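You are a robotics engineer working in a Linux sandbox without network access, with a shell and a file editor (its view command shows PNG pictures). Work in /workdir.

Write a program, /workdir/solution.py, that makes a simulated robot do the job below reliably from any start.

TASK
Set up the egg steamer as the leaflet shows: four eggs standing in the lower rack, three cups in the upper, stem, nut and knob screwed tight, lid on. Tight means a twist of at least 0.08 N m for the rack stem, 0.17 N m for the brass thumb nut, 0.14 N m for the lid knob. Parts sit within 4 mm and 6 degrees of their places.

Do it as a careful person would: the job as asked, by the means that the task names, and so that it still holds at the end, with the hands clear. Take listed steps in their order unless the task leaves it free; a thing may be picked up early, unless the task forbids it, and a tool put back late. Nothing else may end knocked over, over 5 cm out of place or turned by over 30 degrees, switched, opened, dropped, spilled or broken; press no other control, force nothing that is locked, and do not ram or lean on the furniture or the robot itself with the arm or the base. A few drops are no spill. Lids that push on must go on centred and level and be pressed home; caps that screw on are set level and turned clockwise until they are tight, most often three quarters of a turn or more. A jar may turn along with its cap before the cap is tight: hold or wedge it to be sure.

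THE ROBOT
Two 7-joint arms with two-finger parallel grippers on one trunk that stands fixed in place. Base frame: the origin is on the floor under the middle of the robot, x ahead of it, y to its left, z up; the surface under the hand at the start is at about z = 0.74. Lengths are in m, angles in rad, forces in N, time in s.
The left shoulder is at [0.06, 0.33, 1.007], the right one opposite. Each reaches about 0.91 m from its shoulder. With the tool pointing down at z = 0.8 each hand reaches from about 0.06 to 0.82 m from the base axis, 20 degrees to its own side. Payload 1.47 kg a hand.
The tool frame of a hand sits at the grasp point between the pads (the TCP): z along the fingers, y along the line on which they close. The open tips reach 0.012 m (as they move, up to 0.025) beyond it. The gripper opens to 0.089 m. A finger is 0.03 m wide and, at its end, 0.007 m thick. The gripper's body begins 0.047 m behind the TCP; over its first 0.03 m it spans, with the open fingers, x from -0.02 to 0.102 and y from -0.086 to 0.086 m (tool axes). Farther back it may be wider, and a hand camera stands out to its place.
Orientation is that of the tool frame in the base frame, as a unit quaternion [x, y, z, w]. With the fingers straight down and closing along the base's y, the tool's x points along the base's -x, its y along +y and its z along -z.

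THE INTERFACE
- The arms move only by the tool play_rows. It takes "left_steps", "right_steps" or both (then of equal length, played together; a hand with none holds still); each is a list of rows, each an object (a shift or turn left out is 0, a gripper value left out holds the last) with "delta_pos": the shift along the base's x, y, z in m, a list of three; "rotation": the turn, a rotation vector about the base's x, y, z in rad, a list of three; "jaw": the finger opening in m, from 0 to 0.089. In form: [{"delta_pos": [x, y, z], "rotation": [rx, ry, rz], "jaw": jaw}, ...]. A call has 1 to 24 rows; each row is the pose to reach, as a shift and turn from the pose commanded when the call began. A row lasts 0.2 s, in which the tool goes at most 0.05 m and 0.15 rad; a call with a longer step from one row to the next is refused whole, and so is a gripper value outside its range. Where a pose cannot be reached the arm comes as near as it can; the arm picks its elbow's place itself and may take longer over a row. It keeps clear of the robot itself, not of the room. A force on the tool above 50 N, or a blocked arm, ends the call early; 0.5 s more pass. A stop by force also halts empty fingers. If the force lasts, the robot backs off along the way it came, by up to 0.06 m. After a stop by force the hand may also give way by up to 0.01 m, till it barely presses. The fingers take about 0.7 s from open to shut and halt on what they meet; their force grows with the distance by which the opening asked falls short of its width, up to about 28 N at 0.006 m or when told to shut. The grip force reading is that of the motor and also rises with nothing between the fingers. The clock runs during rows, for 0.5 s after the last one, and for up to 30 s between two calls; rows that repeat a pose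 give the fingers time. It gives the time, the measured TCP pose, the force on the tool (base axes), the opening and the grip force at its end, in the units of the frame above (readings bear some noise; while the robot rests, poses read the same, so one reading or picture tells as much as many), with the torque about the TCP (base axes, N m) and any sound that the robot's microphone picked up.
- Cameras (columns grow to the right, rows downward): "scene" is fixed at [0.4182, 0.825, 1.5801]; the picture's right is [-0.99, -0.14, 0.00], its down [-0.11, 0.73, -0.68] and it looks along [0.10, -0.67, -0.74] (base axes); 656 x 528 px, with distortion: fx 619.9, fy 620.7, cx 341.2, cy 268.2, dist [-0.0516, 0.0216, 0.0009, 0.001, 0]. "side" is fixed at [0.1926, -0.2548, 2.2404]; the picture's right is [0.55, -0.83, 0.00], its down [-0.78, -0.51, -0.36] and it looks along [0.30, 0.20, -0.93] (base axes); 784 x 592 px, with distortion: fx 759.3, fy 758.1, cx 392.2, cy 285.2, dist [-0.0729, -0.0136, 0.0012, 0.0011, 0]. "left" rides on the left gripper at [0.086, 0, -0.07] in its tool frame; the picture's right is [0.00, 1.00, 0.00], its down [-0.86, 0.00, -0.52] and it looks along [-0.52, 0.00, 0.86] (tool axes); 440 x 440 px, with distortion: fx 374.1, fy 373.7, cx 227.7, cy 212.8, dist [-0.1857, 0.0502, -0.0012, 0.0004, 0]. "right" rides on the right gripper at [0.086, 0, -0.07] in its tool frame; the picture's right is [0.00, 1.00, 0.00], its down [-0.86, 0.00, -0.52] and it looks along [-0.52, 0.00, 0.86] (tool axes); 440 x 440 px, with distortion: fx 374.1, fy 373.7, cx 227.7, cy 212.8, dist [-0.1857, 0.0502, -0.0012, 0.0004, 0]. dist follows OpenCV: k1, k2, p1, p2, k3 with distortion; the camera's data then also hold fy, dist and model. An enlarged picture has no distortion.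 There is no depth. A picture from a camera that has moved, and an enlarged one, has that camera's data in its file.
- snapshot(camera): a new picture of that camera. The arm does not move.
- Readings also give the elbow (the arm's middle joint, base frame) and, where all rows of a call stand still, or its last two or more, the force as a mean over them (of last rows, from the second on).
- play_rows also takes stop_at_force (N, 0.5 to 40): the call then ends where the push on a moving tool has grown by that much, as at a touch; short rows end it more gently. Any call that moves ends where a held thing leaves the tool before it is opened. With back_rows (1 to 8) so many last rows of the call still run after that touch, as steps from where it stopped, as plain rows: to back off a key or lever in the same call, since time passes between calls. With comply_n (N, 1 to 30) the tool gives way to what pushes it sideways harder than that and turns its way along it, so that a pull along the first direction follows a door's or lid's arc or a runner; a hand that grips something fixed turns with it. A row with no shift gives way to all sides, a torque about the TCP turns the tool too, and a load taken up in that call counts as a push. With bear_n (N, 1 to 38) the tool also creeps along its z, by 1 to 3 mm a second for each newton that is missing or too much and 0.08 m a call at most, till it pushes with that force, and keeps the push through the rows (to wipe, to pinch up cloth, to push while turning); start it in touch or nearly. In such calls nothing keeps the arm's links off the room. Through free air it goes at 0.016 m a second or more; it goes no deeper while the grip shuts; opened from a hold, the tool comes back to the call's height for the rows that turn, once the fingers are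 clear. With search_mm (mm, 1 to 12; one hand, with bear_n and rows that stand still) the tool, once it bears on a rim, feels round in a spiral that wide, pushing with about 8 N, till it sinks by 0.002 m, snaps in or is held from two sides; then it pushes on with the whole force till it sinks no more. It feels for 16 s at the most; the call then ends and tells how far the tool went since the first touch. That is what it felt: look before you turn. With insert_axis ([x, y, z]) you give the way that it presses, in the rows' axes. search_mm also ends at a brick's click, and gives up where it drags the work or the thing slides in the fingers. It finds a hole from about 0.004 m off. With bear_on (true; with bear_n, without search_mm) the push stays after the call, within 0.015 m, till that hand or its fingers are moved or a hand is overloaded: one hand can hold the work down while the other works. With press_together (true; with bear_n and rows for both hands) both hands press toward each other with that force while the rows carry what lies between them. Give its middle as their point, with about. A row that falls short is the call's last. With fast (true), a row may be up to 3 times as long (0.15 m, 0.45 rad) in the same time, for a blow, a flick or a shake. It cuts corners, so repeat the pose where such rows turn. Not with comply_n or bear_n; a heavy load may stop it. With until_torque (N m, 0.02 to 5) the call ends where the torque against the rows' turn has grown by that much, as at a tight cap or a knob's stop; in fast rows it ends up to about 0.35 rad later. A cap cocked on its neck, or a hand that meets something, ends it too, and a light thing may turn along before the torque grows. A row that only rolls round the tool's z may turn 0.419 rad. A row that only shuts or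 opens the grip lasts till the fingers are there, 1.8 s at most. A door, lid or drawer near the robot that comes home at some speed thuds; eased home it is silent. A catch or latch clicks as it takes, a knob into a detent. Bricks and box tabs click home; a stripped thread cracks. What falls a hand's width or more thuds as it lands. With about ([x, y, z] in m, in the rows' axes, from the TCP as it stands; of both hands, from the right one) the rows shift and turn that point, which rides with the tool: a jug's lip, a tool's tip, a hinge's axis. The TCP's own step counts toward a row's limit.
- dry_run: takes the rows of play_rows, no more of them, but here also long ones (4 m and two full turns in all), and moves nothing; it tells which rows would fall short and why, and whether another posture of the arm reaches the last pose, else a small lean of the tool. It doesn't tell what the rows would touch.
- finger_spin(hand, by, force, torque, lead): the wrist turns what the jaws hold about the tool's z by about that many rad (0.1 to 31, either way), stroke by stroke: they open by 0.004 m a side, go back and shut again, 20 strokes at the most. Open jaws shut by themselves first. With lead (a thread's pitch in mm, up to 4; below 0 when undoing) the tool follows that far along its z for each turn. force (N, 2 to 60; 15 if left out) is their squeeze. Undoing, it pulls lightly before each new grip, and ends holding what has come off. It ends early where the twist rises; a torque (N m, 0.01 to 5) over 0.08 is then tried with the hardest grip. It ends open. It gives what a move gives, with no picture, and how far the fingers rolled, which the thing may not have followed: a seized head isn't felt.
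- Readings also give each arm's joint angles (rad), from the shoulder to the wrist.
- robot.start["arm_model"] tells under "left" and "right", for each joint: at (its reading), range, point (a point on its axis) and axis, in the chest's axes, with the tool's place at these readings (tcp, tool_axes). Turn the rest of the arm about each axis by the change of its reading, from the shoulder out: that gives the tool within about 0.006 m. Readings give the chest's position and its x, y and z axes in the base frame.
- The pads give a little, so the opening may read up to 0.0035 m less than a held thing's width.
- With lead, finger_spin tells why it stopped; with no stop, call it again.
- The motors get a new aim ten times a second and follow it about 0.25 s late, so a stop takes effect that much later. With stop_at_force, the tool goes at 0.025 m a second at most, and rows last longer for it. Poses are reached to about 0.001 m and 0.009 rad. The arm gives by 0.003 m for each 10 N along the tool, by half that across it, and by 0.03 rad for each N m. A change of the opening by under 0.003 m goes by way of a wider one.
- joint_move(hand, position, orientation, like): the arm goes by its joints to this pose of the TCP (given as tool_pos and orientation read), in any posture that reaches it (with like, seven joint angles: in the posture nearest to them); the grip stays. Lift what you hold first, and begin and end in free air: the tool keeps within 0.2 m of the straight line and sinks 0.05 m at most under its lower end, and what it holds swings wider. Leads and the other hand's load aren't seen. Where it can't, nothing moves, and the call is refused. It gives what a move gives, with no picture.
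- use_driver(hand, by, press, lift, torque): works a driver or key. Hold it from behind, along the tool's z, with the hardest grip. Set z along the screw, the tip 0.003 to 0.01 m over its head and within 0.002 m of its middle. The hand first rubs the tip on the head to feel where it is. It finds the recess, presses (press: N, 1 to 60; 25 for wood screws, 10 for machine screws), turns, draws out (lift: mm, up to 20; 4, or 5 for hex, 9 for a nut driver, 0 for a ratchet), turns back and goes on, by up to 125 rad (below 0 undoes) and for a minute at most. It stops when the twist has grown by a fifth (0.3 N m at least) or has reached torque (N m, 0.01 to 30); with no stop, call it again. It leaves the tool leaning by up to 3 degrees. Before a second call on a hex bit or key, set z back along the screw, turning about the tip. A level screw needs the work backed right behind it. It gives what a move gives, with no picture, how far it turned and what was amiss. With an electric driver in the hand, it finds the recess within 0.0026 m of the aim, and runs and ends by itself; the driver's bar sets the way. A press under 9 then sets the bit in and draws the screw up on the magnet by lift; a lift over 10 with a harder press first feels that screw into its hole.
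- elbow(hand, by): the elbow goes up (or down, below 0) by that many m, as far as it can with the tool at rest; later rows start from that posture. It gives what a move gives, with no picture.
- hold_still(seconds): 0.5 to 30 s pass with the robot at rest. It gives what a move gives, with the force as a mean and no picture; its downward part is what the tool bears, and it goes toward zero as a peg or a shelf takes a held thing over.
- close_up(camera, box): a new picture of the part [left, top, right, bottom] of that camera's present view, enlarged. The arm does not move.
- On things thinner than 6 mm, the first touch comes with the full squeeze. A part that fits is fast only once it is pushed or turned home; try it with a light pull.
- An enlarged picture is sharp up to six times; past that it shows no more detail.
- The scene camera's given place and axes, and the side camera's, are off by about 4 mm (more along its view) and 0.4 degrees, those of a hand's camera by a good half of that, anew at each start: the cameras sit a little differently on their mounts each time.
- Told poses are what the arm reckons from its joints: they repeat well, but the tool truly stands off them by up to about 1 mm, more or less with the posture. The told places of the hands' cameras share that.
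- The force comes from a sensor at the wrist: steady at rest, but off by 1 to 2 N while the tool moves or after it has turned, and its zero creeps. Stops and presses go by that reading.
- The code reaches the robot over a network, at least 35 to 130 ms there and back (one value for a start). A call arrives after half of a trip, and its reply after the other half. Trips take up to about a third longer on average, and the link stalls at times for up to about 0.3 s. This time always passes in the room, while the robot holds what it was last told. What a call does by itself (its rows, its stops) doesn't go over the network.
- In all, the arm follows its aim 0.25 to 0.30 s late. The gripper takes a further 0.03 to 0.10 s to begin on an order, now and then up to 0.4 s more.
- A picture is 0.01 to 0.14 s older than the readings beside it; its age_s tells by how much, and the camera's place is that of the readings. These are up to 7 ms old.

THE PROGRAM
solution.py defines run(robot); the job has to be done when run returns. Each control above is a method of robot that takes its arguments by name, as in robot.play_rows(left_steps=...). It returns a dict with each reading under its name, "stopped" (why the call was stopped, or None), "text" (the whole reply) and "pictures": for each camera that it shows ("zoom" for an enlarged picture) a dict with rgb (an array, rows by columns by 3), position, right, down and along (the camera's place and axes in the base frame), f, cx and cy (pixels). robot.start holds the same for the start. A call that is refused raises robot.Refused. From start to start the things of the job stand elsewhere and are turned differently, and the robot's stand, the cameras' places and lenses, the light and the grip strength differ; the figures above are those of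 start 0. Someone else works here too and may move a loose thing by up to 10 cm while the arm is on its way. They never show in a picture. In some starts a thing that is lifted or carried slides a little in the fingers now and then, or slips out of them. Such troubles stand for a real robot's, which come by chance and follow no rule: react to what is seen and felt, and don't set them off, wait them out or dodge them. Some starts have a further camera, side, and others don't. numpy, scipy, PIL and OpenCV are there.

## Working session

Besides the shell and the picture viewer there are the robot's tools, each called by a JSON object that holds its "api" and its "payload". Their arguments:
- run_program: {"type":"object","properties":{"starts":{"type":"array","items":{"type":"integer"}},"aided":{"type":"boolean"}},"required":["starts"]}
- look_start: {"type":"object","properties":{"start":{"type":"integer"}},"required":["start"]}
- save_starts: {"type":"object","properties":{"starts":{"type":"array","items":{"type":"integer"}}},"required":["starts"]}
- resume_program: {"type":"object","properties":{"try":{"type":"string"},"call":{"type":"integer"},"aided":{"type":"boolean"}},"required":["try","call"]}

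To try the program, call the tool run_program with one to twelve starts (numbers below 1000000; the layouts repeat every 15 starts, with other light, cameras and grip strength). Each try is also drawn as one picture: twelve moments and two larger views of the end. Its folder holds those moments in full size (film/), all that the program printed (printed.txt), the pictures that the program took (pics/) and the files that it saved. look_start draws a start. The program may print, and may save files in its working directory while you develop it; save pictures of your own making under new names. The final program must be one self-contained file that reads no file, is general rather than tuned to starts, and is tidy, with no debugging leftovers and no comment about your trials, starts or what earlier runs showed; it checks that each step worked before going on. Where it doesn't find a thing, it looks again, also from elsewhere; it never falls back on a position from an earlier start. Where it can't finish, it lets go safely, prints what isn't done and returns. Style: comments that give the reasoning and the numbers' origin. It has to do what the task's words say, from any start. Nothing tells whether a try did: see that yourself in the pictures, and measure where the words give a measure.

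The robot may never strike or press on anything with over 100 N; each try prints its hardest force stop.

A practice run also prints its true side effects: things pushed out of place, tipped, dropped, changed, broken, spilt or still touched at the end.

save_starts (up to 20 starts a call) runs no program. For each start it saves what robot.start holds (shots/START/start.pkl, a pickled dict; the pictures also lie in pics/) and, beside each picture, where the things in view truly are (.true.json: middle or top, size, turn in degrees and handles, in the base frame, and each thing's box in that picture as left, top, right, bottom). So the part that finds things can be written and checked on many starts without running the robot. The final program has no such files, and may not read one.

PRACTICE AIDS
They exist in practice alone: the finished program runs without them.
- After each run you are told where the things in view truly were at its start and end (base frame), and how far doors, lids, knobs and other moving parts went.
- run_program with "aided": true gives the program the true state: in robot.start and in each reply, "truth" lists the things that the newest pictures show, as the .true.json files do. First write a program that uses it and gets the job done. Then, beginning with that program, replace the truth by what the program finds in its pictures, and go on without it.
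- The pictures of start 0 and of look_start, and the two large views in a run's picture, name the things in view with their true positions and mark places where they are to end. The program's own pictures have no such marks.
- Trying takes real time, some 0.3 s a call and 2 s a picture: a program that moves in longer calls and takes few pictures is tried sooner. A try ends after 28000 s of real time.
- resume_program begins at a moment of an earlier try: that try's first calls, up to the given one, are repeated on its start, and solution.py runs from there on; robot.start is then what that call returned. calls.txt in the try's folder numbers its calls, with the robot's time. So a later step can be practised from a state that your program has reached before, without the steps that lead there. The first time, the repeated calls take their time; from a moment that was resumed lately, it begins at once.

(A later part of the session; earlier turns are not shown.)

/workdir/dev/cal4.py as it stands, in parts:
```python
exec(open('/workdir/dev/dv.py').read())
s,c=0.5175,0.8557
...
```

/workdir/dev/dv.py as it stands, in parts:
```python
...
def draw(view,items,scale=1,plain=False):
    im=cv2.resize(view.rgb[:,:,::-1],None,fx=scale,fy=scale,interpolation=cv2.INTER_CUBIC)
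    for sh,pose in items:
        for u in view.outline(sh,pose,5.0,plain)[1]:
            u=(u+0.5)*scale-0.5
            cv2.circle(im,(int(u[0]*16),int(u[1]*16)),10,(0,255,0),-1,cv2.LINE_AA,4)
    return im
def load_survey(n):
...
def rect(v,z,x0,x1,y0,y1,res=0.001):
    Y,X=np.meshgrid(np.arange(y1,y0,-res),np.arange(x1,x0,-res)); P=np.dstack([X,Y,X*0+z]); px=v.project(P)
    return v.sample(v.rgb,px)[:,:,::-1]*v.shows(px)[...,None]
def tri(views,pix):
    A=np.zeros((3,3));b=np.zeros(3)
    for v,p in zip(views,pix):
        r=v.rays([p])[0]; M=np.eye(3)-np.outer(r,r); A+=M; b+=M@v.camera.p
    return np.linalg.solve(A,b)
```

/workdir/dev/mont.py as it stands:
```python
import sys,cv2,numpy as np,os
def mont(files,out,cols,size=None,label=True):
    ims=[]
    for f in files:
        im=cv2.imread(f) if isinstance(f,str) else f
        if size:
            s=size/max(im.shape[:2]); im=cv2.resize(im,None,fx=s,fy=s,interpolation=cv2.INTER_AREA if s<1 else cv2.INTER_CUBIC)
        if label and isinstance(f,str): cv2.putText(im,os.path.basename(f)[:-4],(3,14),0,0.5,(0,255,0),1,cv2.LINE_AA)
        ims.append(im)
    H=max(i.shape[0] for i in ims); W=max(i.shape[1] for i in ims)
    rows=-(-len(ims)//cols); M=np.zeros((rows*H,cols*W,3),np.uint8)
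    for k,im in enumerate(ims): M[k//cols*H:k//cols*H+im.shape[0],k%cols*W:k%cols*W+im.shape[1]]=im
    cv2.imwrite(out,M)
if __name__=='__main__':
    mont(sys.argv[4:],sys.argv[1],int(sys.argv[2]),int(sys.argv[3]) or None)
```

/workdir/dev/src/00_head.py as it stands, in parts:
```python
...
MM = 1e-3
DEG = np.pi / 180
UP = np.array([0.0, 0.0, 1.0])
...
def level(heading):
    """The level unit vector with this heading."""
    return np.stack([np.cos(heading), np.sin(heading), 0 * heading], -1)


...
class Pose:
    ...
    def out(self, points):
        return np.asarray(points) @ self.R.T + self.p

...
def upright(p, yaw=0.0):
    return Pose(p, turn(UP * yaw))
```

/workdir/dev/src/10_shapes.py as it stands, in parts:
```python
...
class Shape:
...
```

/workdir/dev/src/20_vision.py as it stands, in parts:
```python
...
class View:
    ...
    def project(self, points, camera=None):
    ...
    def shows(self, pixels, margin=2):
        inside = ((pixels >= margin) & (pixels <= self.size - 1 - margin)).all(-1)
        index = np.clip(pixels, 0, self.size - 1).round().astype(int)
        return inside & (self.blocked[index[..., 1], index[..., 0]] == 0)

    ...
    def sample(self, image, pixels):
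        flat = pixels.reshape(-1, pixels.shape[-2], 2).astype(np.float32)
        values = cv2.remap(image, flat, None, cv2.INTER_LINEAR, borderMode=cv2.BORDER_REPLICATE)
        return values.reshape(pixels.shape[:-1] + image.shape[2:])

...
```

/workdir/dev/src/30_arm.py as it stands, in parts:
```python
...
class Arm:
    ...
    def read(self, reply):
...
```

View /tmp/a.png

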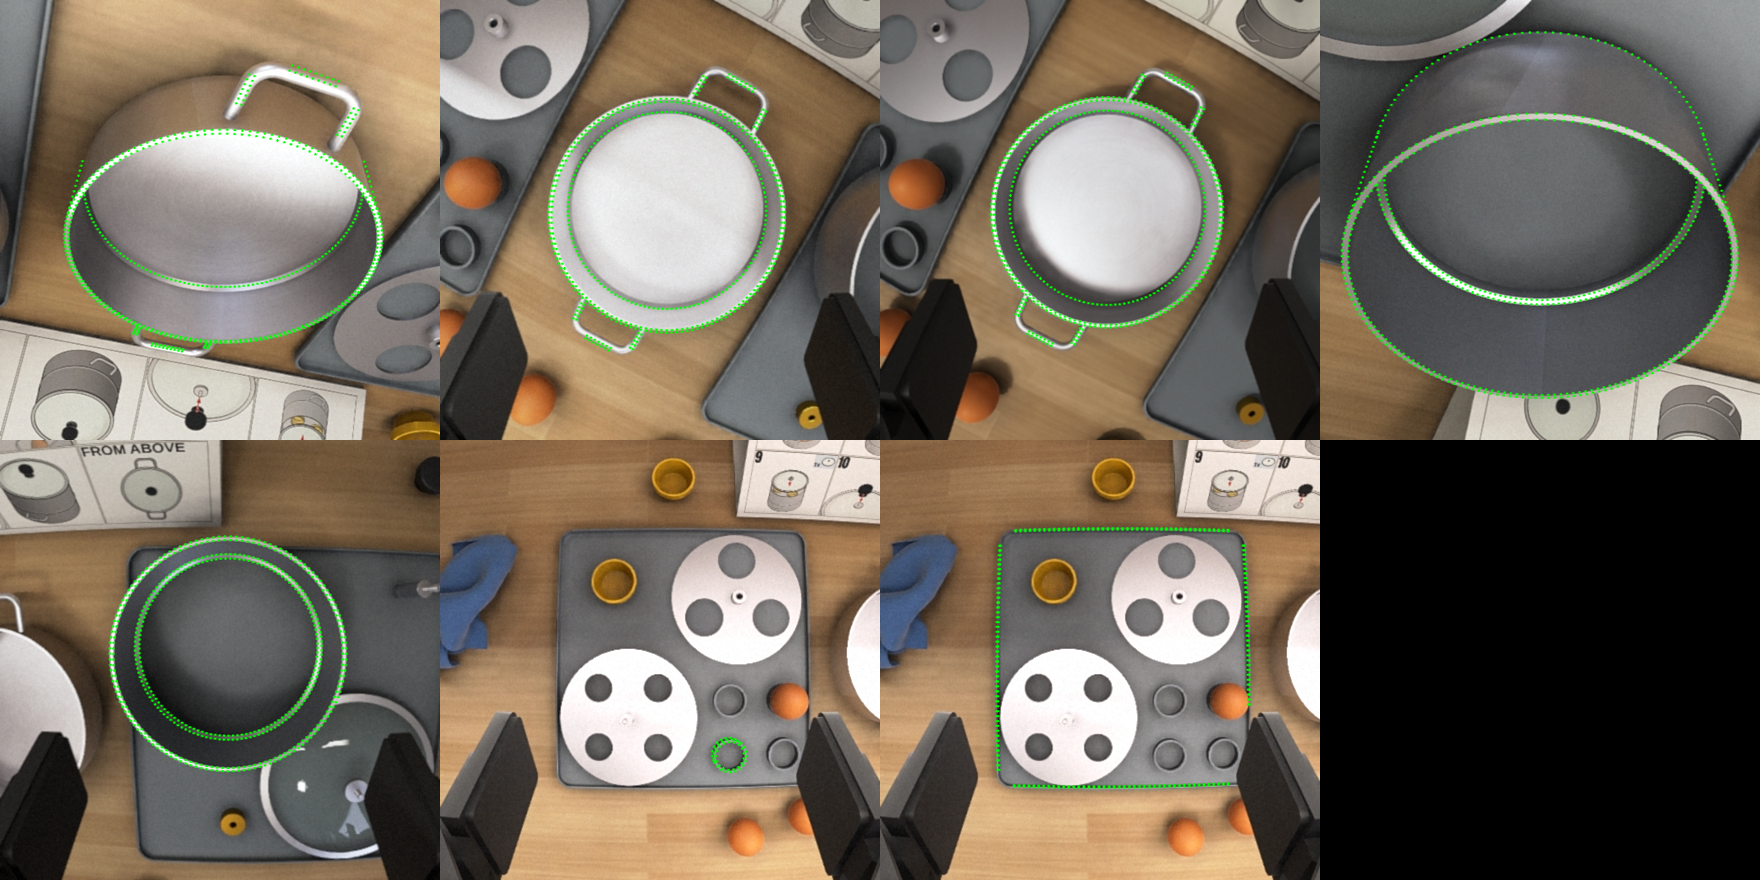

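```bash
cd /workdir && cat > /tmp/v.py <<'E'
exec(open('/workdir/dev/dv.py').read())
ims=[]
for n in range(16,31):
    arms,V,T=load_survey(n); V=[v for v in V if v.tag=='survey']
    acc=0;w=0
    for v in V:
        im=rect(v,0.75,0.22,1.1,-0.72,0.72,0.0023); Y,X=np.meshgrid(np.arange(.72,-.72,-.0023),np.arange(1.1,.22,-.0023))
        px=v.project(np.dstack([X,Y,X*0+.75])); k=(im.sum(2)>0)*np.exp(-((px-[220,200])**2).sum(2)/3000)+1e-30
        acc=acc+im*k[...,None]; w=w+k
    ims.append((acc/w[...,None]).astype(np.uint8)); cv2.putText(ims[-1],str(n),(5,20),0,.7,(0,255,0),2)
mont(ims,'/tmp/a.png',3)
E
python3 /tmp/v.py
```

```text
(no output)
```

View /tmp/a.png

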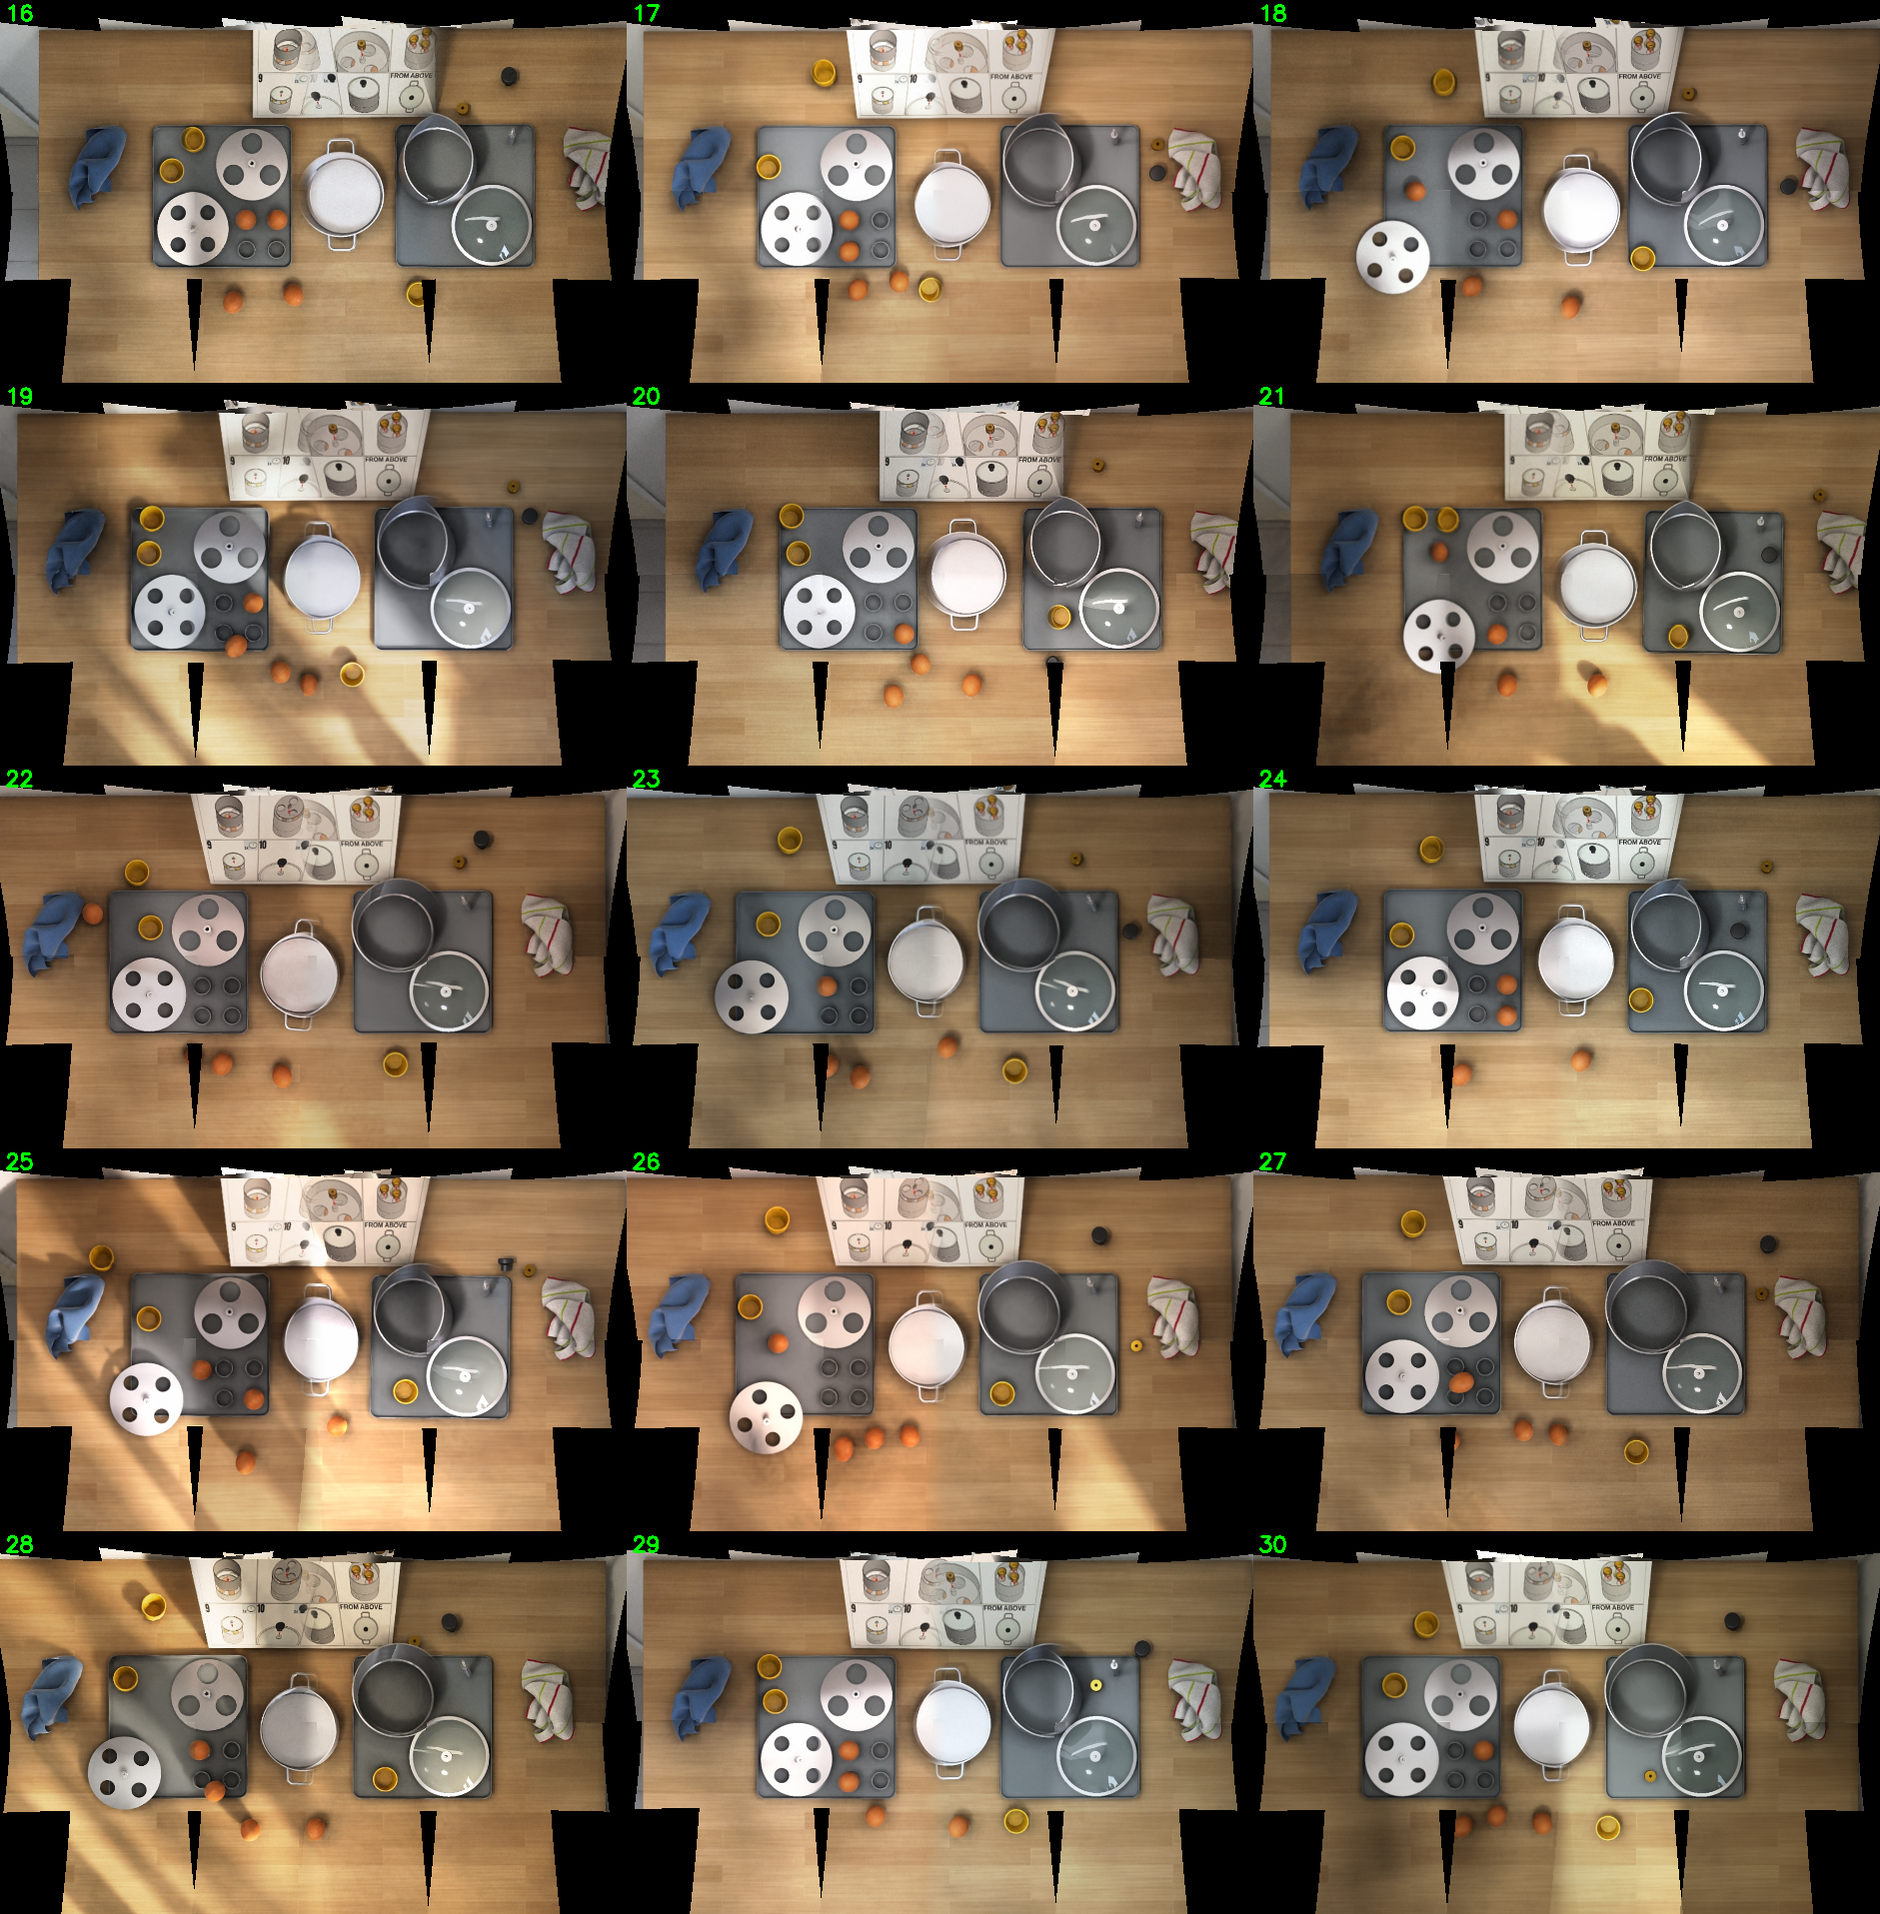

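```bash
cd /workdir
cat > dev/src/12_parts.py <<'E'
def egg_outline():
    """44 by 56 mm and widest 25.5 mm above the blunt end; the pointed half is slimmer than an ellipse."""
    low, high = np.linspace(0, np.pi / 2, 8), np.linspace(0, np.pi / 2, 9)[1:]
    return np.r_[np.c_[22 * np.sin(low), 25.5 - 25.5 * np.cos(low)],
                 np.c_[22 * np.cos(high) * (1 - 0.06 * np.sin(high)), 25.5 + 30.7 * np.sin(high)]].round(3)


def stud(foot, top):
    """An M6 stud with its chamfer."""
    return [(3, foot), (3, top - 1), (2, top), (0, top)]


HANDLES = ([[(side * x, -13, 42), (side * x, 13, 42)] for side in (-1, 1) for x in (117.5, 123.5)]
           + [[(side * 93, y, 42), (side * 112, y, 42)] for side in (-1, 1) for y in (-29.5, -23.5, 23.5, 29.5)])

POT = Shape("pot", [(0, 0), (84, 0), (89, 8), (90.3, 52), (87.8, 52), (87, 5), (0, 5)], wires=HANDLES, folds=2,
            skip=(1, 2, 5))
EGG_RACK = Shape("egg rack", [(0, 12), (83, 12), (83, 15), (7.9, 15), (7.9, 40)] + stud(40, 51),
                 holes=(4, 51, 17.2, 15, 45), folds=4, skip=(1,))
STEM = Shape("stem", [(0, 0), (7.4, 0), (7.4, 51.8)] + stud(51.8, 77))
EGG = Shape("egg", egg_outline())
RING = Shape("ring", [(83.7, 0), (86.5, 0), (86.5, 6), (90.3, 6), (90.3, 78), (87.8, 78), (87.8, 10.5), (83.7, 10.5)],
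             skip=(0, 1, 2))
CUP_RACK = Shape("cup rack", [(3.5, 0), (83, 0), (83, 3), (9, 3), (9, 16), (4.5, 16), (3.5, 15)],
                 holes=(3, 49, 24.1, 3, 0), folds=3, skip=(0, 1, 6))
NUT = Shape("nut", [(4, 0), (13, 0), (13, 13), (4, 13), (3.3, 12.3), (3.3, 0.7)], skip=(4, 5), mirror=True)
CUP = Shape("cup", [(0, 0), (19.2, 0), (24.2, 15.5), (27, 15.5), (27, 24.6), (24.5, 24.6), (18, 2.5), (0, 2.5)])
LID = Shape("lid", [(0, 0), (84, 0), (84, 6), (91.8, 6), (91.8, 9.7), (84.2, 9.7), (84.1, 9.6), (60, 17.5), (30, 23),
                    (11.7, 24.5), (11.7, 31)] + stud(31, 42), skip=(1, 2, 3, 6))
KNOB = Shape("knob", [(0, 0), (10.8, 0), (10.8, 15.8), (17.9, 15.8), (17.9, 23.2), (17.5, 24.6), (16.5, 25.6),
                      (15.1, 26), (0, 26)])
EGG_HOLDER = Shape("egg holder", [(17.3, 0), (20.3, 0), (20.3, 12.5), (17.3, 12.5)], skip=(0,))
E
cat > /tmp/v.py <<'E'
exec(open('/workdir/dev/dv.py').read())
import matplotlib; matplotlib.use('Agg')
E
python3 /tmp/v.py 2>&1 | tail -1
cat >> dev/dv.py <<'E'
NAMES={'steamer pot':POT,'egg rack':EGG_RACK,'steamer ring':RING,'cup rack':CUP_RACK,'glass steamer lid':LID,'brown hen egg':EGG,'poaching cup':CUP,'rack stem':STEM,'brass thumb nut':NUT,'lid knob':KNOB}
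def tpose(t):
    sh=NAMES[t['name']]; return upright(np.array(t['centre'])-UP*sh.height/2,(t['yaw']+90)*DEG)
E
cat > /tmp/v.py <<'E'
exec(open('/workdir/dev/dv.py').read())
D={}
def feat(c): c=np.log(np.asarray(c,float)+8); return np.stack([c[...,0]-c[...,1],c[...,1]-c[...,2],c[...,1]],-1)
for n in range(16,31):
    arms,V,T=load_survey(n); W=[]
    for v in V:
        f=feat(v.smooth)[v.blocked==0]; w=f[(f[:,1]>0.15)&(f[:,1]<0.7)&(f[:,0]>0.05)&(f[:,0]<0.45)]; wood=np.median(w,0); W.append(wood)
        D.setdefault('wood',[]).extend((w[::200]-wood).tolist()); D.setdefault('woodabs',[]).append(wood)
        for t in T:
            if t['name'] not in NAMES or t['tilt']>5: continue
            sh=NAMES[t['name']]; p=tpose(t)
            r,z={'egg':(12,50),'cup':(12,3),'nut':(9,13),'knob':(9,26),'stem':(1,35),'pot':(40,5),'ring':(89,78),'lid':(60,17),'egg rack':(75,15),'cup rack':(78,3)}[sh.name]
            px=v.project(p.out(level(np.arange(12.)/2)*r*MM+UP*z*MM))
            if v.shows(px).all() and v.tag=='survey': D.setdefault(sh.name,[]).append(np.median(feat(v.sample(v.smooth,px[None])[0]),0)-wood)
    if n<19: print(np.array(W).T)
for k,a in D.items(): a=np.array(a); print(k,len(a),*[np.percentile(a[:,i],[1,10,50,90,99]) for i in range(3)])
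E
python3 /tmp/v.py
```

```text
ModuleNotFoundError: No module named 'matplotlib'
[[0.19 0.22 0.25 0.2  0.2  0.22 0.24 0.22 0.18 0.18]
 [0.32 0.35 0.38 0.33 0.31 0.35 0.39 0.34 0.29 0.3 ]
 [4.82 4.69 4.73 4.97 4.87 4.82 4.7  4.82 5.04 5.  ]]
[[0.2  0.23 0.23 0.2  0.2  0.25 0.26 0.26 0.24 0.23]
 [0.32 0.34 0.34 0.3  0.33 0.35 0.36 0.36 0.32 0.33]
 [4.96 4.88 5.07 5.09 5.23 4.89 4.89 4.88 5.   5.06]]
[[0.19 0.23 0.22 0.2  0.21 0.21 0.23 0.22 0.2  0.21]
 [0.3  0.35 0.34 0.29 0.32 0.31 0.32 0.31 0.27 0.29]
 [4.81 4.56 4.68 5.03 4.89 4.95 4.61 4.69 5.08 5.04]]
wood 52108 [-0.14 -0.04  0.    0.03  0.08] [-0.21 -0.05 -0.    0.04  0.1 ] [-0.87 -0.38 -0.    0.21  0.48]
woodabs 150 [0.14 0.18 0.23 0.28 0.33] [0.27 0.29 0.34 0.39 0.41] [4.47 4.58 4.82 5.09 5.26]
egg rack 21 [-0.26 -0.23 -0.2  -0.16 -0.14] [-0.43 -0.37 -0.31 -0.28 -0.26] [0.11 0.19 0.51 0.74 0.87]
cup 98 [0.03 0.05 0.1  0.13 0.17] [0.2  0.35 0.6  1.05 1.15] [-0.59 -0.4  -0.09  0.1   0.24]
cup rack 9 [-0.25 -0.24 -0.21 -0.19 -0.18] [-0.4  -0.4  -0.34 -0.33 -0.33] [0.34 0.41 0.56 0.7  0.71]
egg 81 [0.12 0.26 0.33 0.37 0.38] [0.22 0.25 0.3  0.35 0.38] [-0.46 -0.37 -0.18  0.05  0.18]
pot 33 [-0.24 -0.22 -0.2  -0.15 -0.15] [-0.38 -0.36 -0.31 -0.28 -0.26] [0.18 0.32 0.41 0.57 0.73]
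lid 23 [-0.3  -0.29 -0.28 -0.25 -0.21] [-0.35 -0.33 -0.32 -0.29 -0.26] [-0.1  -0.07  0.09  0.3   0.49]
stem 21 [-0.26 -0.24 -0.21 -0.2  -0.18] [-0.4  -0.38 -0.36 -0.34 -0.32] [-0.48 -0.45  0.18  0.45  0.57]
nut 26 [-0.13  0.02  0.1   0.12  0.14] [0.36 0.61 0.78 0.83 0.85] [-0.4  -0.36 -0.18  0.38  0.65]
knob 22 [-0.22 -0.22 -0.21 -0.19 -0.18] [-0.36 -0.34 -0.33 -0.31 -0.3 ] [-1.09 -1.05 -0.94 -0.76 -0.58]
ring 5 [-0.21 -0.21 -0.2  -0.19 -0.18] [-0.37 -0.36 -0.34 -0.3  -0.3 ] [0.22 0.25 0.36 0.47 0.52]
```

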